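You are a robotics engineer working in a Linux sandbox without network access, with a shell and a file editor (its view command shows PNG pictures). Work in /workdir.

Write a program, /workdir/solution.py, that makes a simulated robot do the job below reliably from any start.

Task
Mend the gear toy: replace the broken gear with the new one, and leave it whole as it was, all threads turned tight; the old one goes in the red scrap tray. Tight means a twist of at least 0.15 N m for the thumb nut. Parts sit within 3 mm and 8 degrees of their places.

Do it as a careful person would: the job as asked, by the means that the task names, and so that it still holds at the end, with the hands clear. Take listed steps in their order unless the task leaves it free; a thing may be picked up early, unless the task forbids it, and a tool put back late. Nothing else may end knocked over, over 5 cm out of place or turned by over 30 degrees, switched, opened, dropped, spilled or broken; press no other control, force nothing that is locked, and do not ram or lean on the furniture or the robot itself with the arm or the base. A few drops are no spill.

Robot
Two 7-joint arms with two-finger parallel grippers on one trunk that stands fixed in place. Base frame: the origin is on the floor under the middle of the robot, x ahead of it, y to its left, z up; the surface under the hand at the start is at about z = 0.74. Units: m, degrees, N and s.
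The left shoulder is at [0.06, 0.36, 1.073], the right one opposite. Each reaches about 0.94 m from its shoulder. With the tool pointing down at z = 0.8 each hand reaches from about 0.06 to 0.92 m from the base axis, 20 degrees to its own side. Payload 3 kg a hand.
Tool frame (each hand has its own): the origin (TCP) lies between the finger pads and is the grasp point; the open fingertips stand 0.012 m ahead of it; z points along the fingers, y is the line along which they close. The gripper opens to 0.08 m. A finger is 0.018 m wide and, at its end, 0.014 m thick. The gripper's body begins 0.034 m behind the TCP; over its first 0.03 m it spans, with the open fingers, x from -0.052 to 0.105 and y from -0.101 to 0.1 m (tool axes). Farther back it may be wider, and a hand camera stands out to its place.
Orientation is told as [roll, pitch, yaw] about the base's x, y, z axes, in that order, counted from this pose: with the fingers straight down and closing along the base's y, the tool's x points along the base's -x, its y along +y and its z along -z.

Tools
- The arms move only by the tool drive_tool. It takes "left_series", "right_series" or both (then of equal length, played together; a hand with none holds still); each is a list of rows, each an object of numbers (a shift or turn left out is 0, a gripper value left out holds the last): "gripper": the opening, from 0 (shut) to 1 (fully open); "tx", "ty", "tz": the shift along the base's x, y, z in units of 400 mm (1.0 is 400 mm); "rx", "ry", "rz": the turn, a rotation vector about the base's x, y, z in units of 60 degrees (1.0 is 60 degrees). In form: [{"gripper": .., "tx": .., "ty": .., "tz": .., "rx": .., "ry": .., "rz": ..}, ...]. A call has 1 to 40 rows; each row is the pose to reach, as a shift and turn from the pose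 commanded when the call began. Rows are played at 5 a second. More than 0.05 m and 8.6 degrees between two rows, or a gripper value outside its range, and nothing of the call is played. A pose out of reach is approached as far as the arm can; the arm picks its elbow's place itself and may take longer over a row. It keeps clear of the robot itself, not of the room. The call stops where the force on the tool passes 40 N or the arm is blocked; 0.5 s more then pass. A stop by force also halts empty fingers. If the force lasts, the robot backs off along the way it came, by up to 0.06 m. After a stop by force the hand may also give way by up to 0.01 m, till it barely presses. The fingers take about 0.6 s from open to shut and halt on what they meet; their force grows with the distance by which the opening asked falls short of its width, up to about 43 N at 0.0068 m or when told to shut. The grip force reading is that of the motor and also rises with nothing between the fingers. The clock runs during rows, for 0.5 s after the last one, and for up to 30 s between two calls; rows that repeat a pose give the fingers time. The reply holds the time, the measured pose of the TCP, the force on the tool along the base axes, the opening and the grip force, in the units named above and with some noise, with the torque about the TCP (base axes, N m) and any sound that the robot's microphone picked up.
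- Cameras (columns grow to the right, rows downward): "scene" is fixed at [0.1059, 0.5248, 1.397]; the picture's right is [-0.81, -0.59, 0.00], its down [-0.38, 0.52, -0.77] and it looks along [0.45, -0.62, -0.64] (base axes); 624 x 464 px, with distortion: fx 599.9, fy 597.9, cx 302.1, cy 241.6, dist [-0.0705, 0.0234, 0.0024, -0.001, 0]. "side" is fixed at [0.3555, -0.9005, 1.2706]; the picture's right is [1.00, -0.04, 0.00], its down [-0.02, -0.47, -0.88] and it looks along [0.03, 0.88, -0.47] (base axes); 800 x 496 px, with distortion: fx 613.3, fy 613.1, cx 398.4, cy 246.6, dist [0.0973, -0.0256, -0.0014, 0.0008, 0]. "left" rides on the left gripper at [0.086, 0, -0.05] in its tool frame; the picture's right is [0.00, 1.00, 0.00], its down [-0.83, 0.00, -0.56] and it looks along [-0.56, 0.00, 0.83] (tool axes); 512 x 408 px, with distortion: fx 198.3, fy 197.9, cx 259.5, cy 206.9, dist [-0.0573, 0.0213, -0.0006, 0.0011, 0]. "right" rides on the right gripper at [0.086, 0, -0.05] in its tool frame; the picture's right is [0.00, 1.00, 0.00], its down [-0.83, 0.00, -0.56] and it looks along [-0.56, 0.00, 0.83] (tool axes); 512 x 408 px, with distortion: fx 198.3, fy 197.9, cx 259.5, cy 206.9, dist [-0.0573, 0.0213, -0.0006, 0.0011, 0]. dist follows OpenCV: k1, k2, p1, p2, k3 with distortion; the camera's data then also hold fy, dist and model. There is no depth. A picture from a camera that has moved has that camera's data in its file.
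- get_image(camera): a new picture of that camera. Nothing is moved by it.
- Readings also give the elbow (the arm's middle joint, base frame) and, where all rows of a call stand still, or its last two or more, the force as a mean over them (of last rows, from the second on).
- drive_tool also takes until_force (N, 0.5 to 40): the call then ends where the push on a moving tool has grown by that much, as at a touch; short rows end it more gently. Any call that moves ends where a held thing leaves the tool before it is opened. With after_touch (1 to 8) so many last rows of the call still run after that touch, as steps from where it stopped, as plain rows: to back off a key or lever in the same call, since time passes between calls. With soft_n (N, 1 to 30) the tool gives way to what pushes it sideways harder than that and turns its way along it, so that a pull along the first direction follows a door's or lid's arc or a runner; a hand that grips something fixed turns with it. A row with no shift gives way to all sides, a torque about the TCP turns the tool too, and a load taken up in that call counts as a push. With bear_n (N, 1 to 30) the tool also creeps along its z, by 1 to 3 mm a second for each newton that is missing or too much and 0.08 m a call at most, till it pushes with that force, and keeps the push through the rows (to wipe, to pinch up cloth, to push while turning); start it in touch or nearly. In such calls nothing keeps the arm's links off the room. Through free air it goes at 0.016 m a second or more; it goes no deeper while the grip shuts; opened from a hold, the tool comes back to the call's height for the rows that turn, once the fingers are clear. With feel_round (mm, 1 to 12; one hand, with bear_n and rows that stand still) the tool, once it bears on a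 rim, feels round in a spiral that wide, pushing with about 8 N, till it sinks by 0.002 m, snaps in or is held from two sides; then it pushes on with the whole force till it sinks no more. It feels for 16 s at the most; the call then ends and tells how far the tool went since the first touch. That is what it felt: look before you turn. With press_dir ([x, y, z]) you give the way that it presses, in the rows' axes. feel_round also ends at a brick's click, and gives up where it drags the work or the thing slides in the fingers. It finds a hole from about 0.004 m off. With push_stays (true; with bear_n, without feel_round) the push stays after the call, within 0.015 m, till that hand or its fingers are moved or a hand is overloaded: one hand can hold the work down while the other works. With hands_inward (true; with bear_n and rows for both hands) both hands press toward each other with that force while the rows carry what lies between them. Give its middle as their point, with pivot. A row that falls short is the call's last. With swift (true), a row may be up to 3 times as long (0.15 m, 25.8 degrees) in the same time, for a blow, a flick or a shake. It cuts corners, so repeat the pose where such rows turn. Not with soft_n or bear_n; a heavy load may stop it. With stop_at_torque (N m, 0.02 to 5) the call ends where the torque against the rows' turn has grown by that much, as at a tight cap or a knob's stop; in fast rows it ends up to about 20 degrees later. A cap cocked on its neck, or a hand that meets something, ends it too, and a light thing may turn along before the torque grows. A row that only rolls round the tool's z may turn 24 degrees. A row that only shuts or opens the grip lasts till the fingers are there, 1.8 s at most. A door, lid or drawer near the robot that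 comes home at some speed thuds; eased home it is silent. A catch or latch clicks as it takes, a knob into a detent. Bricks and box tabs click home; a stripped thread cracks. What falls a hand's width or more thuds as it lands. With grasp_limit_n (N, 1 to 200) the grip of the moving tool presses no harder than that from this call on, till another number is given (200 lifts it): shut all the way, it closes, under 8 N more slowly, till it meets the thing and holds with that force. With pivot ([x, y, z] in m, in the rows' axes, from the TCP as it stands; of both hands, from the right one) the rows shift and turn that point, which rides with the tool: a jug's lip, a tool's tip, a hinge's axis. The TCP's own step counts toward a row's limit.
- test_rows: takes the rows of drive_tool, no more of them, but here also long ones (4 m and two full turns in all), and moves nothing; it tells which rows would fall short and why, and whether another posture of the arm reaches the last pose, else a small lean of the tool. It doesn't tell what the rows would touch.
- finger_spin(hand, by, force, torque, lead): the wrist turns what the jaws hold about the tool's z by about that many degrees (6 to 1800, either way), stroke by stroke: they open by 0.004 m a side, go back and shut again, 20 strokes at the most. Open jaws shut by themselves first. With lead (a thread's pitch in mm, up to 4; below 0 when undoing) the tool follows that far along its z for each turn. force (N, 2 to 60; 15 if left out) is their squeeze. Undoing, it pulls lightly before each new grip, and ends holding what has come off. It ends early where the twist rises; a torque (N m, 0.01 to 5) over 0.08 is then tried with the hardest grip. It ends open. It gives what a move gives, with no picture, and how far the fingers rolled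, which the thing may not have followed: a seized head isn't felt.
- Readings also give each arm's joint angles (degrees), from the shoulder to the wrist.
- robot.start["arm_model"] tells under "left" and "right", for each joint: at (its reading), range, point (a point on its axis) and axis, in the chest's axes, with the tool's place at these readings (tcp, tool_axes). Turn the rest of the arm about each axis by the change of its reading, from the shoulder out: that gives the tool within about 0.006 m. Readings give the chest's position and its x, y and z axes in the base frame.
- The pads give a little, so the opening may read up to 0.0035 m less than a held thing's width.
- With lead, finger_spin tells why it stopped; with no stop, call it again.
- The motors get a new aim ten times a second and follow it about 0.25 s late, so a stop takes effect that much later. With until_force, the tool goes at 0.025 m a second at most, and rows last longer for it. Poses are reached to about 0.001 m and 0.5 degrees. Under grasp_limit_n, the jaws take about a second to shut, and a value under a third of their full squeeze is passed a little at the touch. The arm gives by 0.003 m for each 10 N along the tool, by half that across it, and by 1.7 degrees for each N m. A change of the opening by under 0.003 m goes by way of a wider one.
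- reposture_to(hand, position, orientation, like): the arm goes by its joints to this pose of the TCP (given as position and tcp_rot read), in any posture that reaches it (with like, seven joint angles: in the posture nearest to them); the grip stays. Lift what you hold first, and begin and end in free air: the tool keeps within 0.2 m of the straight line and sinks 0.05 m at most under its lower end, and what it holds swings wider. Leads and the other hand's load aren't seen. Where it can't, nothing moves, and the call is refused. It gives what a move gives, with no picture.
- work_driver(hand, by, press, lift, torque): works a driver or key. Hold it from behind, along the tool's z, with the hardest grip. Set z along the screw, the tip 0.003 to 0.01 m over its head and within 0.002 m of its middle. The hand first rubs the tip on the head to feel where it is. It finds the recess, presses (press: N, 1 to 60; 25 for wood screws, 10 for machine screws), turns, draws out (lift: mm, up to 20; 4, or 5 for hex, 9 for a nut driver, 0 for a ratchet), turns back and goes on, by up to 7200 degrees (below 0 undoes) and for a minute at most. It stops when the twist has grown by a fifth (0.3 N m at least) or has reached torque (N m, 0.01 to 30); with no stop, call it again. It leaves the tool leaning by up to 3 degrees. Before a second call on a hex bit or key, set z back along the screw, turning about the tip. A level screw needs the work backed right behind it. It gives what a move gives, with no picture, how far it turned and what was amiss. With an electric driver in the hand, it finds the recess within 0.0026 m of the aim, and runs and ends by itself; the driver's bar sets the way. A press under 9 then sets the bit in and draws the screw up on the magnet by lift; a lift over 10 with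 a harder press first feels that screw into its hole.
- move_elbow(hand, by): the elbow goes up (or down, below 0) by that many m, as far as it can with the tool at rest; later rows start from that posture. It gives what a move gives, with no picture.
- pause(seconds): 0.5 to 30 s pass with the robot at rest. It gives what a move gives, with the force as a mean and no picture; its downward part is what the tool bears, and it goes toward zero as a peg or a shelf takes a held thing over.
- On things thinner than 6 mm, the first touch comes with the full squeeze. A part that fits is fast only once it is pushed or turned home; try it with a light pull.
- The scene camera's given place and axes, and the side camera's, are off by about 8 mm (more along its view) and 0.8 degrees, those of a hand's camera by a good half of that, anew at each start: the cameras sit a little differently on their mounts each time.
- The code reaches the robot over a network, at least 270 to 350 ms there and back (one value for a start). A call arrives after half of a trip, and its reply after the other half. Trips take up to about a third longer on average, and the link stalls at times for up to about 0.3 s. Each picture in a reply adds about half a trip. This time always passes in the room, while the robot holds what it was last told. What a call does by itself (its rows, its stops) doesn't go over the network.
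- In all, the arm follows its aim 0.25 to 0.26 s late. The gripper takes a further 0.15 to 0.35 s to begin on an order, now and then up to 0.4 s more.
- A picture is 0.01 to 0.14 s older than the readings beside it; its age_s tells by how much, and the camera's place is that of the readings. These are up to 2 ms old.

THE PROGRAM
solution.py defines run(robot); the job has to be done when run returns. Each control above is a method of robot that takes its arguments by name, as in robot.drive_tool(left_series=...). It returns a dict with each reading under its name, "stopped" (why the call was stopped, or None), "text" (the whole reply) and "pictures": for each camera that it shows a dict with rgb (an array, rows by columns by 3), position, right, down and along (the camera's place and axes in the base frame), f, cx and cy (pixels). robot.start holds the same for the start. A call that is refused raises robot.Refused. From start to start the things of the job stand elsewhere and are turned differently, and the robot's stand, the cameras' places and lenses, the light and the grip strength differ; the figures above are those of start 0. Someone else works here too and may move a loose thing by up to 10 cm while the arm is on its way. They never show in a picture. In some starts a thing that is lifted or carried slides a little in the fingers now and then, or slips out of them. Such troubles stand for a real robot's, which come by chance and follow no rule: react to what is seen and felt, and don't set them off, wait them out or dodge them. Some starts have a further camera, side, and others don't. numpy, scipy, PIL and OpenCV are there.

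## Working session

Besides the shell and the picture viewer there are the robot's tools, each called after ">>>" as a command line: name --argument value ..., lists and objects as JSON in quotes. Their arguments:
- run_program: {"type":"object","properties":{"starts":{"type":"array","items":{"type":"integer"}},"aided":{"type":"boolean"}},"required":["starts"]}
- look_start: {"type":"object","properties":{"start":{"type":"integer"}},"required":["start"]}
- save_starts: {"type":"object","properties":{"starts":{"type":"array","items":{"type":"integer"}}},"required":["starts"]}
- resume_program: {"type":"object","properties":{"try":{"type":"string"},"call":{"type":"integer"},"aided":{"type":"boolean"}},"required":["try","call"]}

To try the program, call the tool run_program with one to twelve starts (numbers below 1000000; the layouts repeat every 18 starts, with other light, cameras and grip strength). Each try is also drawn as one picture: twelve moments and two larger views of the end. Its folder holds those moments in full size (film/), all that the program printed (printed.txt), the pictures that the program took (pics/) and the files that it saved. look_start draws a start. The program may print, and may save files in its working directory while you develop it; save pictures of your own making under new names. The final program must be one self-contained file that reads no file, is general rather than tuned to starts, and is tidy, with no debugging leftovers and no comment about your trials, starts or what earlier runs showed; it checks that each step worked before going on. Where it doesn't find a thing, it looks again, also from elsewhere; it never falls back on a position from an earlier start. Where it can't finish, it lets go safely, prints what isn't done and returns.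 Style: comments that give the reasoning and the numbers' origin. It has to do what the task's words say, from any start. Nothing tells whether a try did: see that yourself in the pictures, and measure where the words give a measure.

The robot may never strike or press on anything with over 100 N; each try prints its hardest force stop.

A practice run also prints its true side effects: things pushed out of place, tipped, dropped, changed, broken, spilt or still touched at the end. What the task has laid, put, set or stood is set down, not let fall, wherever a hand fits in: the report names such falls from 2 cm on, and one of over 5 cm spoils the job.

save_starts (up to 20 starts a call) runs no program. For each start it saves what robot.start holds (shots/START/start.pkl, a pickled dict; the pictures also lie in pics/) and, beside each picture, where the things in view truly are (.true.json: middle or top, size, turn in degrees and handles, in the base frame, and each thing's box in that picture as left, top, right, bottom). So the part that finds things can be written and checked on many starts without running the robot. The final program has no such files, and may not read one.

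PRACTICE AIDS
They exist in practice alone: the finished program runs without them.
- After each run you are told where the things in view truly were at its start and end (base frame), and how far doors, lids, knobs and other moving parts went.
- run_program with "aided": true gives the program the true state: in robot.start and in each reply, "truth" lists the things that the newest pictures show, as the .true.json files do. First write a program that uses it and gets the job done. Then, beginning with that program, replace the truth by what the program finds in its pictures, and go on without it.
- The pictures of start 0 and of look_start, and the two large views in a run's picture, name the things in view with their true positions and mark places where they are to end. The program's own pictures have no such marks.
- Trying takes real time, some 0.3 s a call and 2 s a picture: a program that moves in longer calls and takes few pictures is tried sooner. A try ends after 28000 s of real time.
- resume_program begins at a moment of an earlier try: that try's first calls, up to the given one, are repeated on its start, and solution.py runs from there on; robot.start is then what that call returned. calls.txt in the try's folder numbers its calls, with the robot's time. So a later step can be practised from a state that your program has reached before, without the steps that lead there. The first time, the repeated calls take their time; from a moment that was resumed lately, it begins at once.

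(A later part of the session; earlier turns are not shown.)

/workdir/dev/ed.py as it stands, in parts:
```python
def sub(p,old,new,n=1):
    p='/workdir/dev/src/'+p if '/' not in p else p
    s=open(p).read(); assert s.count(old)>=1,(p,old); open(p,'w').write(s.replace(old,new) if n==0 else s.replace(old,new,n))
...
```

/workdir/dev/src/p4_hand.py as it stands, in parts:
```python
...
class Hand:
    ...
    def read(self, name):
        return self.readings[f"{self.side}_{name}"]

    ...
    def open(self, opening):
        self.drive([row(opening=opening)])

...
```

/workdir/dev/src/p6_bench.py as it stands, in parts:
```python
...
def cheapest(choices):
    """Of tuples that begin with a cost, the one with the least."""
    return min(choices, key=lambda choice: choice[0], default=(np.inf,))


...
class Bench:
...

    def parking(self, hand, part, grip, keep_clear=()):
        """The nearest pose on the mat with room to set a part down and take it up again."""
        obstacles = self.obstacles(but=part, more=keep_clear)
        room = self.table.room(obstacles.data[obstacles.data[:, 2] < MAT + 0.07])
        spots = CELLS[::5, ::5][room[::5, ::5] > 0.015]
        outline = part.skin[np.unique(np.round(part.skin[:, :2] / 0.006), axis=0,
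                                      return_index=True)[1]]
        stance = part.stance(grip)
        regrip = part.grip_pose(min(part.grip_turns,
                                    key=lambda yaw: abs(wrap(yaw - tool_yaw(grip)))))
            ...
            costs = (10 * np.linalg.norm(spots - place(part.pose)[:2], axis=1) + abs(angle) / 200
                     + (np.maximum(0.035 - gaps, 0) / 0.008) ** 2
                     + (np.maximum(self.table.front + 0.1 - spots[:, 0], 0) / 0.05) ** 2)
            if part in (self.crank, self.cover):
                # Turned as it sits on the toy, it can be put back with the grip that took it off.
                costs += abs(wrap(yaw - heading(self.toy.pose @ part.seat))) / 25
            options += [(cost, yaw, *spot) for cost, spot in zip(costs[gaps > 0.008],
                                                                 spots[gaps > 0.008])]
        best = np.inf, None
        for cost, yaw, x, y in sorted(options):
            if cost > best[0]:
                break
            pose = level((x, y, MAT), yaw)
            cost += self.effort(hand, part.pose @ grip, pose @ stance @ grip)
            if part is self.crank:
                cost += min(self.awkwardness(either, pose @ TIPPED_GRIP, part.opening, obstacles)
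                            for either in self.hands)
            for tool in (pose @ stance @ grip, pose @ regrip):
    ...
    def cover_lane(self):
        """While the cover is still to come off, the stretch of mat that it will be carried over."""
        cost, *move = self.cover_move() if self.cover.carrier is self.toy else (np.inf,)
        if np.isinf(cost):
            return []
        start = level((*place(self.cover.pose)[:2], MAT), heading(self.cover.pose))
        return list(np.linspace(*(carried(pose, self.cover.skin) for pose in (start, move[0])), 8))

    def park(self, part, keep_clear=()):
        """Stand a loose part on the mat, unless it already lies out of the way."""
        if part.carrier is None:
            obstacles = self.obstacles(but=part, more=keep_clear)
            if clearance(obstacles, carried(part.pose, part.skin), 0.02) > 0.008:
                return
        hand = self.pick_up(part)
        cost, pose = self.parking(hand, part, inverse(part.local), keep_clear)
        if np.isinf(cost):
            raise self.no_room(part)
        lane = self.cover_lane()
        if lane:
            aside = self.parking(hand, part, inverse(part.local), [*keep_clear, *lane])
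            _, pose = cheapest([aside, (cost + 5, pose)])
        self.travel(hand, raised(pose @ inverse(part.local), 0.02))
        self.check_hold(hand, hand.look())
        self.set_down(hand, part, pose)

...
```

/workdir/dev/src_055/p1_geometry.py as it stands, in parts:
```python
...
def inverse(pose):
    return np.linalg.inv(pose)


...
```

```bash
cd /workdir; cp dev/final_057.py solution.py; sed -n 283,315p dev/src/p6_bench.py; cat dev/src/p5_room.py
```

```text
        part.put(level((*place(part.pose)[:2], MAT), heading(part.pose)))
        return part

    def check_hold(self, hand, view):
        """Make sure that the hand still has its part, and see how it sits in the fingers."""
        part = self.held_by(hand)
        if self.dropped(hand):
            raise Missing(part)
        # Between flat pads a part can only slide along them and swing about the closing line.
        # The cover's ends are too far off to tell how it has slid lengthwise.
        spread = (0 if part is self.cover else 1, 0.3, 1, 0.3, 2, 2)
        shape = moved(part.shape, part.local)
        share, tool = settle([view], shape, view.tool, spread)
        if share < SURE:
            moves = [shift(z=slide * MM) @ turn(y=swing)
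                     for slide in (-4, 4, 8, 12, 16) for swing in (-24, -12, 0, 12, 24)]
            slid = likeliest(settle([view], shape, view.tool @ move, spread) for move in moves
                             if len(part.between(inverse(move @ part.local))))
            share, tool = slid if slid[0] > share + 0.2 else (share, tool)
        if share >= SEEN:
            part.local = inverse(view.tool) @ tool @ part.local

    # Getting about

    def obstacles(self, but=None, more=()):
        points = [carried(thing.pose, thing.skin) for thing in self.things(but)
                  if not isinstance(thing.carrier, Hand)]
        around_mat = self.table.others if self.table else np.zeros((0, 3))
        return cKDTree(np.vstack([around_mat, *points, *more]))

    def make_room(self, hand, goal):
        """Swing the other arm outwards if the way of the hand or its wrist leads near it."""
        other = self.other(hand)
# ---------------------------------------------------------------------------
# What stands where, and how much room a hand has among it.
# ---------------------------------------------------------------------------

TABLE = 0.74  # from the task
MAT = TABLE + 9 * MM  # the repair mat's top, found by touch
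PAD = 6 * MM  # the middles of the finger pads lie this far ahead of the TCP
SLACK = 16 * MM  # how much wider than a part the fingers open for it


def skin(solids, spacing):
    """Points about this far apart all over the solids."""
    points = []
    for solid in solids:
        for a, b, c in solid[ConvexHull(solid).simplices]:
            count = int(max(np.linalg.norm([b - a, c - b, a - c], axis=1)) / spacing) + 1
            i, j = np.tril_indices(count + 1)
            points.append(a + np.outer(i / count, b - a) + np.outer(j / count, c - b))
    points = np.vstack(points)
    return points[np.unique(np.round(points / spacing), axis=0, return_index=True)[1]]


# The gripper's body as the task gives it, with 3 mm to spare, and the wrist above it.
BODY_SKIN = skin([block([-55, 108], [-101, 101], [-64, -31]), rod(55, -200, -64)], 9 * MM)


@functools.lru_cache(maxsize=None)
def hand_skin(opening_mm):
    return np.vstack([BODY_SKIN, skin(finger_solids(opening_mm * MM), 5 * MM)])


def clearance(obstacles, points, enough):
    """How near the points come to the obstacles, counted up to what is enough."""
    return float(min(obstacles.query(points, distance_upper_bound=enough)[0].min(), enough))


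class Thing:
    """Something that lies by itself or rides on a carrier: the toy, the tray or a hand."""

    def __init__(self, name, shape, period):
        self.name, self.shape = name, shape
        self.period = period  # it looks the same when turned by this much; 0 if it is round
        # How far a fit may move it, in mm and degrees: on a level surface, and freely.
        self.sliding = (30, 30, 0, 0, 0, 30 if period else 0)
        self.tumbling = (30, 30, 30, 30, 30, 30 if period else 0)
        self.carrier, self.local = None, None
        self.skin = skin(solids_of(shape), 4 * MM)

    @property
    def pose(self):
        return self.carrier.pose @ self.local if self.carrier else self.local

    def shape_at(self, pose):
        """Its shape with the layers in the order in which they hide each other from above."""
        return self.shape[::-1 if tilt(pose) > 100 else 1]

    def put(self, pose, carrier=None):
        self.carrier, self.local = carrier, inverse(carrier.pose) @ pose if carrier else pose


class Part(Thing):
    """A part of the toy.

    seat: its pose in the toy. entry: how far above that it first meets a shaft, stud or pin.
    grip: the TCP's height over its underside when it is held upright.
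    """

    def __init__(self, name, shape, period, seat, entry=0, grip=30, round_grip=True):
        super().__init__(name, shape, period)
        self.seat, self.entry, self.grip = seat, entry * MM, grip * MM
        self.grip_turns = range(0, 360, 15 if round_grip else 180)
        self.lean_limit = 10  # degrees between its axis and the fingers that fit it
        self.width = np.ptp(self.between(self.grip_pose(0))[:, 1])  # in the grip last chosen

    @property
    def opening(self):
        return self.width + SLACK

    def grip_pose(self, yaw, lean=0):
        """The tool's pose in the part's frame."""
        return tool_pose((0, 0, self.grip), yaw, lean)

    def held_upright(self, grip):
        """Whether a grip is near enough to an upright one to fit the part with it."""
        return abs(tool_lean(grip)) < self.lean_limit and apart(grip, np.eye(4)) < 0.005

    def between(self, grip):
        """The points of the part that shutting fingers would meet, in the tool frame."""
        points = carried(inverse(grip), self.skin)
        x, _, z = points.T
        return points[(np.abs(x) < 0.0105 + 0.3 * np.maximum(-z - 0.004, 0)) & (z < 0.0125)]

    def grips(self):
        """The ways to hold it, as the tool's pose in its frame and the width held.

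        A part that lies tipped can also be held with the closing line level and square to its
        axis, wherever the pads meet it first, and then be swung upright about that line.
        """
        for grip in map(self.grip_pose, self.grip_turns):
            yield grip, np.ptp(self.between(grip)[:, 1])
        if tilt(self.pose) < 10:
            return
        yaw = np.degrees(np.arctan2(self.pose[2, 1], self.pose[2, 0]))
        for side, lean, height in itertools.product((-1, 1), range(-45, 26, 7),
                                                    np.arange(0.004, self.skin[:, 2].max(), 0.002)):
            grip = backed(tool_pose((0, 0, height), yaw + 90 + 90 * side,
                                    lean + side * tilt(self.pose)), PAD)
            x, y, z = self.between(grip).T
            met = y[np.hypot(x, z - PAD) < 0.005]
            if len(met) and np.ptp(y) < min(np.ptp(met) + 0.002, 0.06) and z.min() > -0.03:
                yield grip @ shift(y=(y.min() + y.max()) / 2), np.ptp(y)

    def stance(self, grip):
        """Its pose on a floor at height 0, as nearly upright as the hand lets a grip set it."""
        lean = tool_lean(grip)
        for angle in np.arange(0, abs(lean) + 2, 2) * np.sign(lean):
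            pose = turn(*angle * grip[:3, 1])
            pose = raised(pose, -carried(pose, self.skin)[:, 2].min() * bool(angle))
            if abs(lean - angle) < 60 and carried(pose @ grip, hand_skin(20))[:, 2].min() > -MM:
                break
        return pose


class Cover(Part):
    """The cover. Lying face down, on its ribs, it counts as a standing part of another shape."""

    OVER = shift(z=0.011) @ turn(x=180)  # swaps its faces
    SHAPES = {False: COVER, True: moved(COVER, OVER)}

    def __init__(self):
        super().__init__("cover", COVER, 180, shift(z=0.041), 18, 13.5, False)
        self.face_down, self.face_sure = False, True

    def set_face(self, down):
        self.face_down, self.shape = down, self.SHAPES[down]
        self.skin = skin(solids_of(self.shape), 4 * MM)

    def grips(self):
        """Anywhere along its ribs; if it lies aslant, the fingers need only follow part way."""
        for x, roll, yaw, back in itertools.product((0, -0.02, 0.02, -0.04, 0.04),
                                                    (0, -7, 7, -14, 14), (0, 180), (0, 0.003)):
            middle = shift(x, 0, self.grip - PAD) @ turn(x=roll)
            yield middle @ tool_pose((0, 0, PAD + back), yaw), self.width


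class Table:
    """The mat and the things round it that are no part of the job, as seen from above."""

    def __init__(self, views, toy, hidden):
        mat = from_above(views, "mat", MAT, hidden)
        wood = from_above(views, "wood", TABLE, hidden)
        seen = np.isfinite(mat) & np.isfinite(wood)
        bare = cv2.morphologyEx(np.uint8(seen & (mat > 0.5)), cv2.MORPH_OPEN, np.ones((5, 5)))
        # The floor may have the same hue; the mat is the patch that surrounds the toy.
        labels = cv2.connectedComponents(bare, connectivity=4)[1]
        nearby = labels[(labels > 0) & cells_near(toy, 0.15)]
        if len(nearby) * CELL ** 2 < 0.005:
            raise Trouble("the repair mat isn't in sight")
        bare = np.uint8(labels == np.bincount(nearby).argmax())
        self.mat = cv2.fillConvexPoly(np.zeros_like(bare), cv2.convexHull(cv2.findNonZero(bare)), 1)
        self.front = CELLS[self.mat > 0, 0].min()  # what falls near it may roll off the table
        # Loose things are looked for on the mat and as far off it as they may be moved.
        off_mat = distances_to(self.mat)
        self.area = off_mat < 0.1
        self.heights = np.where(off_mat < 0.004, MAT, TABLE)
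        # Parts are set down 10 mm or more from the mat's edge and from whatever else is on it.
        free = cv2.morphologyEx(bare | (self.mat & ~seen), cv2.MORPH_CLOSE, np.ones((5, 5)))
        self.free = distances_to(1 - free) > 0.01
        # What hides the table beyond the mat may be as tall as the leaflet, 0.27 m.
        beyond = CELLS[..., 0] > CELLS[self.mat > 0, 0].mean()
        other = np.uint8(seen & beyond & (wood < 0.15) & (mat < 0.3) & (off_mat > 0.008))
        other = cv2.morphologyEx(other, cv2.MORPH_OPEN, np.ones((9, 9)))
        rim = (other > cv2.erode(other, np.ones((3, 3)))) & (off_mat < 0.2)
        self.others = np.array([(x, y, z) for x, y in CELLS[rim][::2]
                                for z in np.arange(TABLE, TABLE + 0.27, 0.008)]).reshape(-1, 3)

    def room(self, obstacles):
        """For each cell, how far it is from the obstacles; below 0 where the mat isn't free."""
        taken = np.zeros(CELLS.shape[:2], bool)
        taken[cells_of(obstacles)] = True
        return np.where(self.free, distances_to(taken), -1)

    def below(self, points):
        """How far the lowest of the points is below the mat or the table."""
        return float((self.heights[cells_of(points)] - points[:, 2]).max())

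    def rule_out(self, pose):
        self.free &= ~cells_near(pose, 0.02)
```

```bash
cd /workdir; cat dev/src/p4_hand.py; cat dev/harness.py; cat dev/build.py
```

```text
# ---------------------------------------------------------------------------
# Moving one hand.
# ---------------------------------------------------------------------------

class Trouble(Exception):
    """A step didn't work; the message says why."""


class Bump(Trouble):
    """A hand or its load has met something that shouldn't be there."""


class Missing(Trouble):
    """A thing isn't where it was thought to be."""

    def __init__(self, thing):
        super().__init__(f"the {thing.name} isn't where it was")
        self.thing = thing


def row(step=(0, 0, 0), swing=(0, 0, 0), opening=None):
    """One row of drive_tool, in its units of 0.4 m, 60 degrees and the full 0.08 m opening."""
    values = dict(zip(("tx", "ty", "tz", "rx", "ry", "rz"),
                      np.r_[np.divide(step, 0.4), np.divide(swing, 60)].tolist()))
    return values if opening is None else dict(values, gripper=min(opening / 0.08, 1.0))


class Hand:
    STEP, SWING, ROLL = 0.042, 8.0, 23.5  # a little under what a row may shift, turn and roll
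    HUB = 0.207  # from the TCP back to where the wrist's axes meet
    WRIST_MIDDLE, WRIST_ROOM = -45, 141  # the last joint, kept 23 degrees off both its ends

    def __init__(self, robot, side, readings):
        self.robot, self.side, self.readings = robot, side, readings
        self.sign = 1 if side == "left" else -1
        self.shoulder = np.array([0.06, 0.36 * self.sign])
        # How the camera sits and its colour cast; both are measured at the start of the job.
        self.mount, self.cast = inverse(self.pose) @ camera_of(robot.start["pictures"][side]), None
        self.squeezing = False
        self.snapped = False  # whether a catch was heard to take while this hand moved
        self.failed = []  # poses that the hand couldn't get to
        self.stuck = False

    def read(self, name):
        return self.readings[f"{self.side}_{name}"]

    @property
    def pose(self):
        pose = shift(*self.read("position"))
        pose[:3, :3] = Rotation.from_euler("xyz", self.read("tcp_rot"), degrees=True).as_matrix()
        return pose @ FINGERS_DOWN

    @property
    def width(self):
        return self.read("grip_width")

    @property
    def wound_up(self):
        """Picking its own posture, the arm may drift to its first joint's stop at 164 degrees."""
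        return self.stuck or abs(self.read("joint angles")[0]) > 110

    def look(self):
        picture = self.robot.get_image(camera=self.side)["pictures"][self.side]
        return View(picture, place(self.pose), self.mount, self.width, self.cast)

    def polar(self, point):
        """A point's distance and direction from the shoulder, seen from above."""
        x, y = np.asarray(point)[:2] - self.shoulder
        return float(np.hypot(x, y)), float(np.degrees(np.arctan2(y, x)))

    def point_at(self, radius, direction, height):
        angle = np.radians(direction)
        return np.r_[self.shoulder + radius * np.array([np.cos(angle), np.sin(angle)]), height]

    def within_reach(self, point):
        radius, direction = self.polar(point)
        return self.point_at(np.clip(radius, 0.35, 0.72), direction, point[2])

    def wrist(self, pose):
        """The last joint's angle off its middle, with the elbow above the line to the hand."""
        return wrap(self.sign * (tool_yaw(pose) - self.polar(place(pose))[1]) - self.WRIST_MIDDLE)

    def yaw_at(self, point, wrist):
        return self.polar(point)[1] + self.sign * (wrist + self.WRIST_MIDDLE)

    def strain(self, pose):
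        """From 0 for an easy pose to infinity for one that the arm can't take.

        The arm is taken to stand in the vertical plane through its shoulder and its wrist.
        The lengths of its links and the stop of its sixth joint are those of its arm_model.
        """
        hub = place(backed(pose, self.HUB))
        radius, direction = self.polar(hub)
        across = np.linalg.norm(hub[:2] - self.shoulder * [1, -1])  # to the other arm's root
        outwards, sideways, down = (turn(z=-direction) @ pose)[:3, 2] * [1, 1, -1]
        lean = np.arctan2(outwards, down)
        ahead, up = radius - 0.088 * np.cos(lean), hub[2] - 0.088 * np.sin(lean) - 1.073
        span = np.hypot(ahead, up)
        if not 0.218 < span < 0.705 or abs(self.wrist(pose)) > self.WRIST_ROOM + 1 or across < 0.28:
            return np.inf
        droop = np.arccos((0.393 ** 2 + span ** 2 - 0.327 ** 2) / (2 * 0.393 * span))
        sixth = 77.8 + np.degrees(np.arctan2(up, ahead) - droop - lean)
        if sixth < -30:
            return np.inf
        return ((max(0.3 - span, 0) / 0.05) ** 2 + (max(span - 0.54, 0) / 0.12) ** 2
                + (max(-10 - sixth, 0) / 12) ** 2 + (sideways / 0.5) ** 4
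                + (max(0.42 - across, 0) / 0.06) ** 2
                + 30 * sum(alike(pose, failed, 0.06, 10) for failed in self.failed))

    def drive(self, rows, **options):
        """Play rows; gives why they were stopped, or None."""
        try:
            reply = self.robot.drive_tool(**{f"{self.side}_series": rows}, **options)
        except self.robot.Refused as refusal:
            raise Trouble(f"the {self.side} arm refused a move: {refusal}") from refusal
        self.readings.update(reply)
        self.snapped |= "snap" in reply["text"]
        if "gripper" in rows[0]:
            self.squeezing = "grasp_limit_n" in options
        if "left the tool" in (reply["stopped"] or ""):
            raise Trouble(f"something slipped out of the {self.side} hand")
        return reply["stopped"]

    def route(self, goal, height, turn_at, step=STEP, fineness=1):
        """Legs of poses: up to a height, round the shoulder to over the goal and down to it.

        The hand turns on the spot, at the share turn_at of the way, and never through the
        wrist's stop. It stands upright for a long turn, as a plain roll may be three times as fast.
        """
        def state(pose):
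            lean = inverse(level(place(pose), tool_yaw(pose))) @ pose @ FINGERS_DOWN
            return np.r_[self.polar(place(pose)), pose[2, 3], self.wrist(pose),
                         turn_between(np.eye(4), lean)]

        def pose_of(values):
            point = self.point_at(*values[:3])
            return level(point, self.yaw_at(point, values[3])) @ turn(*values[4:]) @ FINGERS_DOWN

        first, last = state(self.pose), state(goal)
        spot = np.r_[first[:2] + turn_at * (last[:2] - first[:2]), height]
        lean = last[4:] * (abs(last[3] - first[3]) < 50)
        if np.linalg.norm(first[4:]) < 1:
            lean = first[4:]
        corners = [first, np.r_[first[:2], height, first[3:]], np.r_[spot, first[3], lean],
                   np.r_[spot, last[3], lean], np.r_[spot, last[3:]],
                   np.r_[last[:2], height, last[3:]], last]
        legs = []
        for start, end in zip(corners, corners[1:]):
            change = np.abs(end - start)
            length = np.linalg.norm([change[0], np.radians(change[1]) * max(start[0], end[0]),
                                     change[2]])
            count = max(length / step, (change[1] + np.linalg.norm(change[4:])) / self.SWING,
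                        change[3] / (self.ROLL if np.linalg.norm(start[4:]) < 1 else self.SWING))
            steps = int(np.ceil(count * fineness - 1e-6))
            legs.append([pose_of(start + (end - start) * (k + 1) / steps) for k in range(steps)])
        return legs

    def follow(self, legs, opening=None):
        """Go along a route, with a still row after each long leg, as the arm cuts corners."""
        poses = [pose for leg in legs for pose in leg + leg[1:][-1:]]
        start, rows = self.pose, []
        for pose, following in zip(poses, poses[1:] + [None]):
            rows.append(row(place(pose) - place(start), turn_between(start, pose), opening))
            # A rotation vector flips at half a turn, so a call ends before that.
            if (following is None or len(rows) == 40
                    or np.linalg.norm(turn_between(start, following)) > 155):
                stopped = self.drive(rows)
                if stopped:
                    raise Bump(f"the {self.side} hand was {stopped}")
                start, rows = pose, []
        if not alike(self.pose, start, 0.012, 6):
            self.failed.append(start)
            self.stuck = True
            raise Trouble(f"the {self.side} hand didn't get where it was sent")

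    def go_home(self):
        """Go back by the joints to the pose and posture of the start, which is in free air."""
        position, orientation, like = (list(self.robot.start[f"{self.side}_{name}"])
                                       for name in ("position", "tcp_rot", "joint angles"))
        self.stuck = False
        try:
            self.readings.update(self.robot.reposture_to(hand=self.side, position=position,
                                                         orientation=orientation, like=like))
        except self.robot.Refused as refusal:
            print(f"The {self.side} arm stays as it is: {refusal}")

    def glide(self, goal, step=STEP, **options):
        """Go straight to a pose nearby; gives why it was stopped, or None."""
        way, swing = place(goal) - place(self.pose), turn_between(self.pose, goal)
        count = int(max(np.linalg.norm(way) / step, np.linalg.norm(swing) / self.SWING)) + 1
        shares = [(k + 1) / count for k in range(count)] + [1]
        return self.drive([row(way * share, swing * share) for share in shares], **options)

    def rise(self, height, step=0.02, **options):
        return self.glide(raised(self.pose, height), step, **options)

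    def approach(self, goal):
        """Come to a pose along the fingers.

        Friction leaves each move up to 1 mm off, so the last stretch is taken in short moves
        that each correct the one before.
        """
        for distance in (0.008, 0.003, 0, 0):
            left = place(inverse(goal) @ self.pose)
            if np.linalg.norm(left) < 0.45 * MM:
                break
            if -left[2] > distance - 2 * MM or distance == 0:
                stopped = self.glide(backed(goal, distance), 0.005, until_force=6)
                if stopped and np.linalg.norm(place(self.pose) - place(goal)) < 1.5 * MM:
                    break  # fingertips that reach down to the mat may just touch it
                if stopped:
                    self.failed.append(goal)
                    self.back_off(0.03)
                    raise Bump(f"the {self.side} hand met something on its way down")

    def back_off(self, distance):
        self.glide(backed(self.pose, distance), 0.02)

    def push_down(self, depth, force):
        """Go down slowly by this much at the most; tells whether the force was met."""
        return bool(self.rise(-depth, 0.002, until_force=force))

    def bear(self, rows, force, **options):
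        """Play rows while pressing down with a force."""
        self.drive(rows, bear_n=force, press_dir=[0, 0, -1], **options)

    def circle(self, radius):
        """Press down lightly and slide out to a circle, once round it and back to the middle."""
        self.bear([row(carried(turn(z=45 * k), (radius * min(k / 3, 1, (16 - k) / 3), 0, 0)))
                   for k in range(1, 17)], 5)

    def open(self, opening):
        self.drive([row(opening=opening)])

    def shut(self, force):
        self.drive([row(opening=0), row()], grasp_limit_n=force)




# ======================= development harness (not in the final file) =======================
import resource, pickle, time, os, traceback
_LOG = open('log.txt', 'w'); _REC = []; _N = [0]; _TR = [None]; _JOB = [None]
def log(*a): _LOG.write(' '.join(str(x) for x in a) + '\n'); _LOG.flush()
def _p(T): return '(%.1f %.1f %.1f y%.1f t%.1f)' % (*(place(T) * 1000), heading(T), tilt(T))
_NAMES = {'toy': 'gear toy base', 'scrap tray': 'red scrap tray', 'cover': 'gear cover'}
def _truth(name, near):
    c = [t for t in (_TR[0] or []) if t['name'] == _NAMES.get(name, name) and 'centre' in t]
    if not c: return ''
    t = min(c, key=lambda t: np.linalg.norm(np.array(t['centre'][:2]) - near[:2]))
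    return 'TRUE %s y%s t%s z%s' % (t['centre'][:2], t['yaw'], t['tilt'], t['foot_top_z'])
class _Robot:
    def __init__(s, r): s.r = r; s.start = r.start; s.Refused = r.Refused
    def __getattr__(s, name):
        def call(**kw):
            rep = getattr(s.r, name)(**kw); _N[0] += 1
            if name == 'get_image':
                _TR[0] = rep.get('truth'); log('#%d pic%d %s' % (_N[0], len(_REC), kw['camera']))
            elif name == 'reposture_to': log('#%d' % _N[0], 'reposture', kw['hand'], rep[kw['hand'] + '_position'])
            elif name == 'drive_tool':
                n = 'left' if 'left_series' in kw else 'right'; rows = kw[n + '_series']
                o = {k: v for k, v in kw.items() if 'series' not in k and k != 'press_dir'}
                extra = [l[:230] for l in rep['text'].split('\n') if l and not l.startswith(('stops so far', 'left_', 'right_', 'chest', 'clock', 'left joints', 'right joints'))]
                log('#%d %.0fs %s x%d' % (_N[0], rep['clock'], n[0], len(rows)), rep[n + '_position'], rep[n + '_tcp_rot'], 'w', rep[n + '_grip_width'], 'F', rep.get(n + '_mean force', rep[n + '_force']), 'Tz', rep[n + '_ft_torque'][2],
                    'j', [round(rep[n + '_joint angles'][k]) for k in (0, 1, 2, 3, 6)] + [round(rep[n + '_elbow'][2] * 100)], o or '', extra or '')
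            return rep
        return call
_look = Hand.look
def _look2(s):
    pic = s.robot.get_image(camera=s.side)['pictures'][s.side]; v = View(pic, place(s.pose), s.mount, s.width, s.cast); v.index = len(_REC)
    rec = dict(pic={k: x for k, x in pic.items() if k != 'rgb'}, jpg=cv2.imencode('.png', np.asarray(pic['rgb']))[1], tcp=place(s.pose), mount=s.mount, opening=s.width, cast=s.cast, side=s.side, truth=_TR[0], call=_N[0],
               belief={(t.name, i): (t.pose, getattr(t.carrier, 'name', getattr(t.carrier, 'side', None))) for i, t in enumerate(_JOB[0].things())})
    _REC.append(1)
    with open('views.pkl', 'ab') as f: pickle.dump(rec, f)
    return v
Hand.look = _look2
_fit = fit; _LAST = [None]
def fit(*a, **k):
    r = _fit(*a, **k); _LAST[0] = r; return r
def _wrap(cls, name, after):
    f = getattr(cls, name)
    def g(s, *a, **k):
        pre = after(s, a, None, None); r = f(s, *a, **k); after(s, a, r, pre if pre is not None else 0); return r
    setattr(cls, name, g)
def _m(s, a, r, pre):
    t = a[1]
    if pre is None: _SH.clear(); return t.pose
    d = inverse(pre) @ t.pose
    log('   measure', t.name, r, ' '.join('%.2f' % x for x in _SH), _p(t.pose), 'change', _p(d), _truth(t.name, place(t.pose)))
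_SH = []; _settle = settle
def settle(*a):
    r = _settle(*a); _SH.append(r[0]); return r
_wrap(Bench, 'measure', _m); _wrap(Bench, 'refine', _m)
def _h(s, a, r, pre):
    t = s.held_by(a[0])
    if pre is None: _SH.clear(); return t.local
    log('   hold', t.name, 'share %.2f' % max(_SH), 'in tool', np.round(place(t.local) * 1000, 1), 'was', np.round(place(pre) * 1000, 1), 'turned', np.round(turn_between(pre, t.local), 1), _p(t.pose), _truth(t.name, place(t.pose)))
_wrap(Bench, 'check_hold', _h)
def _r(s, a, r, pre):
    if pre is not None: log('   recognise', a[1].name, r, _p(a[1].pose) + _truth(a[1].name, place(a[1].pose)) if r else '')
_wrap(Bench, 'recognise', _r)
def _c(s, a, r, pre):
    if pre is not None:
        k = inverse(NOMINAL_MOUNT) @ a[0].mount
        log('   mount', np.round(np.r_[place(k) / MM, turn_between(np.eye(4), k)], 2), _p(s.toy.pose), _truth('toy', place(s.toy.pose)))
_wrap(Bench, 'calibrate', _c)
def _l(s, a, r, pre):
    if pre is None: _SH.clear(); return 1
    log('   lie', a[1].name, ' '.join('%.2f' % x for x in _SH[-7:]), '-> %.2f' % r[0], _p(r[1]), 'near', _p(a[2]), _truth(a[1].name, place(a[2])))
_wrap(Bench, 'lie_of', _l)
def _g(s, a, r, pre):
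    if pre is not None: log('   grip', a[0].name, r[0].side, 'lean part %.0f world %.0f h %.0f w %.0f resid %.0f' % (tool_lean(r[1]), tool_lean(a[0].pose @ r[1]), 1000 * carried(r[1], (0, 0, PAD))[2], a[0].width * 1000, tilt(a[0].stance(r[1]))), 'awk %.1f' % s.awkwardness(r[0], a[0].pose @ r[1], a[0].opening, s.obstacles(but=a[0])))
_wrap(Bench, 'best_grip', _g)
_print = print
def print(*a): log('!!', *a); _print(*a)
def run(robot):
    R = _Robot(robot); first = 0
    global RESUME
    if 'arm_model' in robot.start and robot.start['clock'] < 0.1: RESUME = None
    if RESUME:
        RESUME = min(RESUME.split(','), key=lambda f: abs(pickle.load(open(f, 'rb'))[1]['readings']['clock'] - robot.start.get('clock', 0)))
        log('resume', RESUME, robot.start.get('clock'), list(robot.start))
        first, job, N = pickle.load(open(RESUME, 'rb')); _N[0] = N
        pickle.dump(pickle.load(open(os.path.join(os.path.dirname(RESUME), 'start.pkl'), 'rb')), open('start.pkl', 'wb'))
        R.start = pickle.load(open(os.path.join(os.path.dirname(RESUME), 'start.pkl'), 'rb'))
    else:
        pickle.dump({k: v for k, v in robot.start.items()}, open('start.pkl', 'wb'))
    fresh = Job(R); _JOB[0] = fresh
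    if RESUME: _restore(fresh, job)
    job = fresh; steps = job.steps(); t0 = time.time()
    try:
        for index, (name, *step) in enumerate(steps):
            if index < first: continue
            if index >= STOP: break
            if 'HOOK' in globals() and HOOK(job, index): break
            log('==', index, name, 'call', _N[0], 'real %.0f cpu %.0f' % (time.time() - t0, time.process_time()))
            pickle.dump((index, _state(job), _N[0]), open('state%02d.pkl' % index, 'wb'))
            try: job.attempt(*step)
            except Trouble as e:
                print('GAVE UP at', index, name, e); return
        print('DONE', job.hands[0].readings['clock'], 'real %.0f cpu %.0f mem %d' % (time.time() - t0, time.process_time(), resource.getrusage(0).ru_maxrss / 1000))
    except Exception:
        print(traceback.format_exc()[-900:])
def _all(j): return [j.toy, j.tray] + j.parts
def _state(j):
    every = _all(j) + j.hands
    return dict(things=[({k: v for k, v in vars(t).items() if k not in ('carrier', 'shape', 'skin')}, every.index(t.carrier) if t.carrier else None) for t in _all(j)],
                mounts=[h.mount for h in j.hands], casts=[h.cast for h in j.hands], readings={k: v for k, v in j.hands[0].readings.items() if k not in ('pictures', 'arm_model')}, table=j.table and vars(j.table))
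def _restore(j, st):
    every = _all(j) + j.hands
    for t, (d, c) in zip(_all(j), st['things']):
        t.local = d['local']; t.carrier = None if c is None else every[c]
        if 'seat' in d: t.seat = d['seat']
    for h, m in zip(j.hands, st['mounts']): h.mount = m
    for h, c in zip(j.hands, st.get('casts', [None, None])): h.cast = c
    j.hands[0].readings.update(st['readings'])
    if st['table']:
        j.table = Table.__new__(Table); vars(j.table).update(st['table']); j.table.heights = np.where(distances_to(j.table.mat) < 0.004, MAT, TABLE)
        j.table.front = CELLS[j.table.mat > 0, 0].min()
        if 'inner' in st['table']: j.table.free = st['table']['inner']; j.table.area = j.table.area > 0
"""build.py final | build.py dev [STOP] [RESUME state file]"""
import glob,sys
src=''.join(open(f).read() for f in sorted(glob.glob('/workdir/dev/src/p*.py')))
if sys.argv[1]=='dev':
    src+=open('/workdir/dev/harness.py').read()
    src+='STOP = %d\nRESUME = %r\n'%(int(sys.argv[2]) if len(sys.argv)>2 else 99, sys.argv[3] if len(sys.argv)>3 else None)
    if len(sys.argv)>4: src+=open(sys.argv[4]).read()
open('/workdir/solution.py','w').write(src); compile(src,'s','exec'); print(src.count('\n'),'lines')
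```

```bash
cd /workdir; cat /tmp/lane.py; cat dev/cv_load.py; cat dev/vv.py; cat dev/x_309.py; cat dev/x_drop.py; cat dev/ed.py; cat dev/l.sh dev/s.sh; ls runs | tail -20
```

```text
exec(open('/workdir/dev/vv.py').read())
import re,sys
have={}
for d in sorted(glob.glob('runs/0[45]*/state01.pkl')):
    run,st=map(int,re.findall(r'\d+',d)[:2]); have[st%18]=(run,st)
ims=[]
for lay,(run,st) in sorted(have.items()):
    j=job_at(run,st,1); t0=time.time(); txt=[]
    class FH(Hand): pass
    def put(hand,T):
        hand.readings[hand.side+'_position']=place(T); hand.readings[hand.side+'_tcp_rot']=Rotation.from_matrix((T@FINGERS_DOWN)[:3,:3]).as_euler('xyz',degrees=True)
    im=np.dstack([np.uint8(j.table.free)*70+np.uint8(j.table.mat)*60]*3)
    for part in (j.flower,j.crank,j.nuts[1],j.nuts[0]):
        if part in j.nuts:
            hand=min(j.hands,key=lambda h:h.strain(j.across(h,part,-25))+apart(h.pose,j.across(h,part,-25)))
            p=j.over_stud(part); T=tool_pose(p,hand.yaw_at(p,hand.sign*141)); part.local=raised(part.seat,THREAD); kc=()
        else:
            hand,grip,_=j.pulling(part); T=j.toy.pose@grip
            kc=[carried(j.toy.pose@tool,hand_skin(36)) for tool in j.pulling(j.crank)[1:]] if part is j.flower else ()
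        part.local=inverse(T)@part.pose; part.carrier=hand; put(hand,raised(T,0.04))
        c0,p0=j.parking(hand,part,inverse(part.local),kc); lane=j.cover_lane()
        c1,p1=j.parking(hand,part,inverse(part.local),[*kc,*lane]) if lane else (np.inf,None)
        _,pose=cheapest([(c1,p1),(c0+5,p0)]); txt.append('%.1f/%.1f'%(c0,c1))
        put(hand,raised(pose@inverse(part.local),0.05)); part.put(level(place(pose),heading(pose)))
    c,pose,hand,grip=j.cover_move(); txt.append('cover %.1f d=%.2f turn %.0f'%(c,apart(pose,j.cover.pose),wrap(heading(pose)-heading(j.cover.pose)))); j.cover.put(pose)
    for t,col in ((j.toy,(0,160,0)),(j.tray,(0,0,200)),(j.cover,(255,200,150)),(j.flower,(200,150,255)),(j.crank,(0,220,255)),(j.nuts[0],(0,0,0)),(j.nuts[1],(0,0,0)),(j.new_gear,(0,130,255))):
        im[cells_of(carried(t.pose,t.skin))]=col
    im[cells_of(j.table.others)]=255
    im=np.ascontiguousarray(im[10:260,80:480][::-1,::-1]); cv2.putText(im,str(lay),(4,16),0,0.6,(0,255,255),1); ims.append(im)
    print(lay,*txt,'%.0fs'%(time.time()-t0),flush=True)
montage(ims,4)
exec(open('/workdir/dev/vv.py').read())
_h=open('/workdir/dev/harness.py').read(); exec(_h[_h.index('def _all(j)'):])
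def case(s):
    st,vs=pickle.load(open(f'/workdir/dev/cover{s}.pkl','rb'))
    class D: pass
    d=D(); d.start=pickle.load(open(f'/workdir/shots/{s}/start.pkl','rb'))
    j=Job(d); _restore(j,st); out={}
    for k,x in vs.items():
        v=View.__new__(View); vars(v).update(x); v.maps={}; out[k]=v
    P={329:dict(flower=(.488,-.314),crank=(.564,.154),n0=(.375,.024),n1=(.363,-.125)),332:dict(flower=(.563,-.316),crank=(.59,.166),n0=(.588,.025),n1=(.55,-.162))}[s]
    for p,k in zip((j.flower,j.crank,*j.nuts),P): p.put(level((*P[k],MAT),-80))
    j.cover.put(level({329:(.566,.101,MAT),332:(.482,.01,MAT)}[s],{329:-107,332:-77}[s]))
    return j,out
# load all sources and the views of a run
import glob,pickle,json,os,time
for _f in sorted(glob.glob('/workdir/dev/src/p*.py')): exec(open(_f).read())
_vt=open('/workdir/dev/vt.py').read()
exec(_vt[_vt.index('def overlay'):])
def recs(run,start):
    out=[]
    with open(f'/workdir/runs/{run:03d}_start{start}/views.pkl','rb') as f:
        while True:
            try: out.append(pickle.load(f))
            except EOFError: break
    if out and 'tcp' not in out[0]:
        import re
        last={}
        for l in open(f'/workdir/runs/{run:03d}_start{start}/log.txt'):
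            m=re.match(r'#\d+ (?:\d+s|reposture) ([lr])\w* (?:x\d+ )?(\[.*?\])',l)
            if m: last[m[1]]=np.array(eval(m[2]))
            m=re.match(r'#\d+ pic(\d+) ([lr])',l)
            if m: r=out[int(m[1])]; r['old']=place(camera_of(r['pic'])@inverse(NOMINAL_MOUNT))-r['offset']; r['tcp']=last.get(m[2],r['old'])
    return out
def views(run,start,which=None):
    out=[]
    for i,r in enumerate(recs(run,start)):
        if which is not None and i not in which: out.append(None); continue
        v=View(dict(r['pic'],rgb=cv2.imdecode(r['jpg'],1)),r['tcp'],r['mount'],r['opening'],r.get('cast'))
        v.truth=r['truth']; v.belief=r['belief']; v.side=r['side']; v.name=f"{run}/{start}/{i}{r['side'][0]}"; out.append(v)
    return out
def bgr(v,gain=1): 
    im=np.clip(v.rgb[...,::-1]*gain,0,255).astype(np.uint8).copy(); cv2.putText(im,v.name,(4,14),0,0.5,(0,255,255),1); return im
class Dummy:
    def __init__(s,run,start): s.start=pickle.load(open(f'/workdir/runs/{run:03d}_start{start}/start.pkl','rb'))
def job_at(run,start,step=None):
    j=Job(Dummy(run,start))
    if step is not None:
        h=open('/workdir/dev/harness.py').read(); exec(h[h.index('def _all(j)'):],globals())
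        _restore(j,pickle.load(open(f'/workdir/runs/{run:03d}_start{start}/state{step:02d}.pkl','rb'))[1])
    return j
def believe(j,v):
    """set the job's things as they were believed when the view was taken"""
    pool=[j.toy,j.tray]+j.parts; used=[]
    for h in j.hands:
        if h.side==v.side:
            j.hands[0].readings[h.side+'_position']=place(v.tool); j.hands[0].readings[h.side+'_tcp_rot']=Rotation.from_matrix((v.tool@FINGERS_DOWN)[:3,:3]).as_euler('xyz',degrees=True)
    for (n,i),(T,c) in v.belief.items():
        t=next(t for t in pool if t.name==n and t not in used); used.append(t)
        t.put(T,{'toy':j.toy,'scrap tray':j.tray,'left':j.hands[0],'right':j.hands[1],None:None}[c])
    return j
def true(v,name): return [t for t in v.truth if t['name']==name]
def true_toy(v):
    a,b=[np.array(t['centre']) for t in true(v,'thumb nut')]; t=true(v,'gear toy base')[0]
    y=np.degrees(np.arctan2(*(b-a)[1::-1])); y=t['yaw']+wrap(y-t['yaw'],180)
    c=(a+b+np.array(t['centre']))/3
    return level((c[0],c[1],MAT),(y+t['yaw'])/2)
exec(_vt[_vt.index('def offset_of'):_vt.index('ST15=')])
def true_toy(v):
    """least squares over all parts that sit in the toy"""
    t=true(v,'gear toy base')
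    if not t or t[0]['tilt']>0: return None
    t=t[0]; c=np.array(t['centre'][:2]); d=np.array([np.cos(np.radians(t['yaw'])),np.sin(np.radians(t['yaw']))]); U=[0];P=[c]
    for n,us in (('crank gear',[-.042]),('flower gear',[.042]),('thumb nut',[-.084,.084]),('new gear',[0]),('gear cover',[0])):
        for x in true(v,n):
            for u in us:
                if np.linalg.norm(np.array(x['centre'][:2])-c-u*d)<0.0015 and x['centre'][2]<0.803 and (n!='gear cover'): U.append(u);P.append(x['centre'][:2])
    U=np.array(U);P=np.array(P); y=t['yaw']
    if np.ptp(U)>0.1:
        k=np.polyfit(U,P,1)[0]; y=(y+y+wrap(np.degrees(np.arctan2(k[1],k[0]))-y))/2
    d=np.array([np.cos(np.radians(y)),np.sin(np.radians(y))])
    return level((*(P-np.outer(U,d)).mean(0),MAT),y)
RUNS=[(37,15),(37,11),(38,15)]+[(39,s) for s in (0,1,2,3,5,6,9,10)]
def stepviews(run,s):
    """pic index -> (step, text lines after it)"""
    import re
    out={};step=None;i=None
    for l in open(f'/workdir/runs/{run:03d}_start{s}/log.txt'):
        if l.startswith('=='): step=int(l.split()[1])
        m=re.match(r'#\d+ pic(\d+)',l)
        if m: i=int(m[1]); out[i]=[step,'']
        elif l.startswith('   ') and i is not None: out[i][1]+=l
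    return out
def _show(job, tag):
    job.hands[1].look()
    log('   TRUTH', tag, [(t['name'], t['centre'], t['yaw'], t['tilt']) for t in _TR[0] if t['name'] in ('gear toy base', 'thumb nut')][:2])
def _pull(job, hand):
    rest = hand.pose
    hand.drive([row((0, 0, 1.5 * MM * min(k, 6))) for k in range(1, 10)])
    _show(job, 'pulled')
    if hand.read('mean force')[2] > -1: return True
    hand.glide(rest, 0.003)
def HOOK(job, index):
    if index == 4:
        hand = job.hands[1]; nut = job.nuts[0]
        hand.drive([row()]); hand.squeezing = False
        job.toy.put(level((0.4626, -0.1762, MAT), -97.8))
        nut.local = raised(nut.seat, THREAD)
        hand.approach(job.across(hand, nut, -25))
        job.stroke(hand, nut, 1, stop_at_torque=0.07); _show(job, 'stroke')
        if _pull(job, hand): return True
        job.stroke(hand, nut, 1, stop_at_torque=0.07); _show(job, 'stroke')
        job.stroke(hand, nut, -1, stop_at_torque=0.07); _show(job, 'stroke back')
        for k in range(2):
            job.stroke(hand, nut, 1, stop_at_torque=0.07); _show(job, 'stroke')
        _pull(job, hand)
        return True
LAY = [(394,-68,-114),(578,-124,-123),(404,-146,-88),(437,-175,-100),(454,-54,-65),(467,-50,-99),(380,-2,-85),(394,-71,-74),(439,-78,-93),(475,-226,-71),(428,-65,-142),(369,-260,-83),(496,-85,-102),(436,-205,-81),(387,-182,-81),(380,-89,-90),(478,22,-77),(434,-109,-47)]
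_L = [None]
PLAN = {3: (3, 'crank flower gear'), 4: (3, 'crank flower gear'), 12: (3, 'flower crank gear'), 13: (3, 'flower crank gear'), 8: (4, 'nut gear crank')}
def HOOK(job, index):
    if index == 1:
        _L[0] = int(np.argmin([np.linalg.norm(np.array(l) - [*place(job.toy.pose)[:2] * 1000, heading(job.toy.pose)]) for l in LAY])); log('layout', _L[0])
    if _L[0] not in PLAN or index != PLAN[_L[0]][0]: return False
    rng = np.random.default_rng(_L[0] + SEED); t0 = job.hands[0].readings['clock']
    parts = [dict(crank=job.crank, flower=job.flower, gear=job.new_gear, nut=job.nuts[1], cover=job.cover)[n] for n in PLAN[_L[0]][1].split()]
    dead = []; k = 0
    while job.hands[0].readings['clock'] < 800 and len(dead) < len(parts):
        part = parts[(0, 1, 0, 2)[k % 4]]; k += 1
        if part in dead: continue
        def drop():
            hand = job.pick_up(part)
            over = rng.random() < 0.35
            at = carried(job.toy.pose, (rng.uniform(-0.1, 0.1), rng.uniform(-0.04, 0.04), 0)) if over else place(part.pose) + np.r_[rng.uniform(-0.02, 0.02, 2), 0]
            at[2] = MAT + (rng.uniform(0.075, 0.085) if over else rng.uniform(0.03, 0.08))
            a = rng.uniform(0, 6.3); d = np.array([np.cos(a), np.sin(a), 0])
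            if not over: d = (carried(job.toy.pose, (0, 0, 0)) - at) * [1, 1, 0] * rng.choice([1, -1]) ; d = carried(turn(z=90), d / np.linalg.norm(d))
            goal = shift(*(at - place(part.pose) - d * 0.03)) @ hand.pose
            job.travel(hand, goal)
            hand.drive([row(d * 0.025, opening=part.opening), row(d * 0.05 + [0, 0, 0.0]), row(d * 0.06 + [0, 0, 0.02])])
            log('DROP', part.name, 'over' if over else 'mat', np.round(at * 1000))
            part.put(level((*at[:2], MAT), heading(part.pose))); job.lost.append(part); job.clear_hands()
        try:
            job.attempt(drop); job.attempt(job.park, part)
            print('OK', part.name, _p(part.pose), _truth(part.name, place(part.pose)))
        except Trouble as e:
            print('FAILED', part.name, e, _truth(part.name, place(part.pose))); dead.append(part); job.lost.clear(); job.clear_hands()
            if isinstance(part.carrier, Hand): return True
    return True
SEED = 0

def sub(p,old,new,n=1):
    p='/workdir/dev/src/'+p if '/' not in p else p
    s=open(p).read(); assert s.count(old)>=1,(p,old); open(p,'w').write(s.replace(old,new) if n==0 else s.replace(old,new,n))
def between(p,a,b,new):
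    p='/workdir/dev/src/'+p if '/' not in p else p
    s=open(p).read(); i=s.index(a); k=s.index(b,i) if b else len(s); open(p,'w').write(s[:i]+new+s[k:])
G,S,V,H,R,B,J='p1_geometry.py','p2_shapes.py','p3_vision.py','p4_hand.py','p5_room.py','p6_bench.py','p7_job.py'
cut -c1-330 $(ls -d runs/$(printf %03d $1)_start*|head -1)/log.txt | sed -e 's/ j \[[^]]*\]//' -e "s/the commanded pose now lies.*//" -e "s/gear toy base/toy/; s/thumb nut/nut/g; s/gear cover/cover/; s/ (right hand): the force on the tool changed by as much as was asked//" | grep -v "^resume\|pic[0-9]" | cut -c1-${2:-190}
#!/bin/bash
# s.sh RUN START FROM TO
python3 /workdir/dev/show.py $1 $2 $3 $4 ${5:-200} | sed 's/ j \[[^]]*\]//; s/ *$//; s/the right hand was stopped in //; s/the left hand was stopped in //; s/; the commanded pose.*//'
052_start309
053_start309
054_start309
055_start309
056_start301
056_start309
056_start320
056_start321
057_start322
057_start323
057_start324
057_start325
057_start326
057_start327
057_start328
057_start329
057_start330
057_start331
057_start332
057_start333
```

```bash
cd /workdir; cat > /tmp/e.py <<'EOF'
exec(open('/workdir/dev/ed.py').read())
sub(B,'''    def parking(self, hand, part, grip, keep_clear=()):
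        """The nearest pose on the mat with room to set a part down and take it up again."""''',
'''    def parking(self, hand, part, grip, keep_clear=(), best=(np.inf, None)):
        """The nearest pose on the mat with room to set a part down and take it up again.

        Gives its cost too; if it doesn't beat the best so far, that is given back.
        """''')
sub(B,'''        best = np.inf, None
        for cost, yaw, x, y in sorted(options):''','''        for cost, yaw, x, y in sorted(options):''')
sub(B,'''        lane = self.cover_lane()
        if lane:
            aside = self.parking(hand, part, inverse(part.local), [*keep_clear, *lane])
            _, pose = cheapest([aside, (cost + 5, pose)])
''','''        # Should the cover slip, it had better not land on a part; that is worth a small detour.
        lane = self.cover_lane()
        if lane:
            _, pose = self.parking(hand, part, inverse(part.local), [*keep_clear, *lane],
                                   (cost + 2.5, pose))
''')
s=open('/tmp/lane.py').read()
s=s.replace("c1,p1=j.parking(hand,part,inverse(part.local),[*kc,*lane]) if lane else (np.inf,None)","c1,pose=j.parking(hand,part,inverse(part.local),[*kc,*lane],(c0+2.5,p0)) if lane else (c0,p0)")
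s=s.replace("_,pose=cheapest([(c1,p1),(c0+5,p0)]); ","")
open('/tmp/lane.py','w').write(s)
EOF
python3 /tmp/e.py; (timeout 560 python3 /tmp/lane.py 2>&1 | tail -20)
```

```text
0 2.7/3.1 5.2/5.2 1.6/3.2 1.9/1.9 cover 2.4 d=0.14 turn 0 37s
1 2.7/2.7 3.3/3.3 1.5/2.6 2.1/3.3 cover 2.0 d=0.13 turn 0 27s
2 2.8/4.1 2.5/5.0 1.8/2.3 2.3/2.3 cover 3.3 d=0.24 turn 0 33s
3 2.6/2.6 3.1/3.1 1.3/2.1 2.6/2.6 cover 1.9 d=0.13 turn 0 16s
4 2.6/2.6 5.3/5.3 2.3/2.3 2.4/4.6 cover 3.1 d=0.14 turn -15 38s
5 2.6/2.6 2.5/2.5 2.2/2.5 1.7/2.3 cover 1.7 d=0.13 turn 0 23s
6 2.7/2.7 3.2/3.2 1.5/3.6 2.5/2.5 cover 2.1 d=0.16 turn 0 23s
7 2.7/3.9 5.6/8.1 1.7/2.2 2.8/2.8 cover 5.0 d=0.22 turn 45 73s
8 2.8/5.3 3.6/4.3 1.5/1.5 1.4/1.5 cover 6.1 d=0.44 turn -15 21s
9 2.5/2.6 2.9/2.9 1.3/1.3 2.8/2.8 cover 2.8 d=0.20 turn 0 22s
10 2.6/2.9 3.7/3.7 2.0/2.9 2.1/2.1 cover 2.4 d=0.17 turn -0 46s
11 2.5/2.5 3.0/3.0 1.2/2.9 1.3/2.2 cover 3.2 d=0.13 turn 0 18s
12 2.8/2.8 4.2/4.2 1.4/1.4 2.2/2.5 cover 2.5 d=0.13 turn 0 16s
13 2.6/3.0 4.2/4.2 1.3/1.6 1.3/2.2 cover 1.9 d=0.13 turn 0 20s
14 2.6/2.6 2.7/2.7 1.2/1.7 2.0/2.8 cover 1.8 d=0.13 turn 0 16s
15 2.6/2.6 4.3/4.3 1.5/3.3 2.3/3.3 cover 2.0 d=0.13 turn 0 25s
16 3.0/3.0 3.4/5.9 2.1/4.0 1.6/2.8 cover 3.3 d=0.15 turn 0 25s
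17 2.5/2.5 1.9/3.9 1.8/2.2 1.9/2.7 cover 3.2 d=0.13 turn -15 27s
```

```bash
cd /workdir; ls runs/057_start329; sed -n 190,215p runs/057_start329/calls.txt | cut -c1-200; echo; sed -n 190,215p runs/057_start332/calls.txt | cut -c1-200; cat dev/fromfinal.py
```

```text
calls.txt
film
film.png
pics
printed.txt
solution.py
190 444.5 s drive_tool
191 446.3 s drive_tool
192 447.6 s drive_tool
193 449.4 s drive_tool
194 449.7 s get_image
195 455.9 s drive_tool
196 461.2 s drive_tool
197 461.6 s get_image
198 464.4 s drive_tool
199 465.9 s drive_tool
200 467.2 s drive_tool
201 468.5 s drive_tool
202 470.5 s drive_tool
203 472.6 s drive_tool
204 476.8 s drive_tool
205 478.5 s drive_tool
206 479.9 s drive_tool
207 483.7 s drive_tool
208 484.1 s get_image
209 487.9 s drive_tool
210 488.2 s get_image
211 491.1 s drive_tool
212 491.5 s get_image
213 494.8 s drive_tool
214 495.2 s get_image
215 501.0 s drive_tool

190 451.6 s drive_tool
191 451.9 s get_image
192 459.0 s drive_tool
193 464.3 s drive_tool
194 464.7 s get_image
195 467.6 s drive_tool
196 468.9 s drive_tool
197 470.2 s drive_tool
198 471.5 s drive_tool
199 473.6 s drive_tool
200 475.6 s drive_tool
201 479.7 s drive_tool
202 481.4 s drive_tool
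203 482.9 s drive_tool
204 484.6 s drive_tool
205 486.1 s drive_tool
206 488.8 s reposture_to
207 493.7 s reposture_to
208 496.6 s drive_tool
209 497.0 s get_image
210 499.4 s drive_tool
211 503.3 s drive_tool
212 503.7 s get_image
213 506.7 s drive_tool
214 507.1 s get_image
215 510.2 s drive_tool
# rebuild views (with calibrated mounts) from the pictures of a final-build run
exec(open('/workdir/dev/vv.py').read())
def final_views(run,start):
    class D: pass
    d=D(); d.start=pickle.load(open(f'/workdir/shots/{start}/start.pkl','rb'))
    job=Job(d); stated={h.side:h.mount.copy() for h in job.hands}
    files=[f for f in sorted(glob.glob(f'/workdir/runs/{run:03d}_start{start}/pics/*.png')) if '000_' not in f]
    def make(f,hand):
        pic=json.load(open(f[:-4]+'.json')); pic['rgb']=cv2.imread(f)[...,::-1]
        tool=camera_of(pic)@inverse(NOMINAL_MOUNT)
        tcp=np.array(pic['position'])-tool[:3,:3]@place(stated[hand.side])
        v=View(pic,tcp,hand.mount,0.08,hand.cast); v.name=f"{start}/{os.path.basename(f)[:-4]}"; v.side=hand.side; return v
    queue=list(files)
    def look(hand):
        f=queue.pop(0); assert hand.side in f,(f,hand.side); return make(f,hand)
    Hand.look=look; Bench.travel=lambda *a,**k:None
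    job.survey()
    print(start,'toy',pp(job.toy.pose),'tray',pp(job.tray.pose),'gear',pp(job.new_gear.pose))
    return job,{int(os.path.basename(f)[:3]):make(f,job.hands['right' in f]) for f in queue[:70]}
if __name__=='__main__':
    for s in (329,332):
        job,vs=final_views(57,s)
        h=open('/workdir/dev/harness.py').read(); exec(h[h.index('def _all(j)'):])
        pickle.dump((_state(job),{k:dict(vars(v),maps={}) for k,v in vs.items()}),open(f'/workdir/dev/cover{s}.pkl','wb')); print(list(vs))
```

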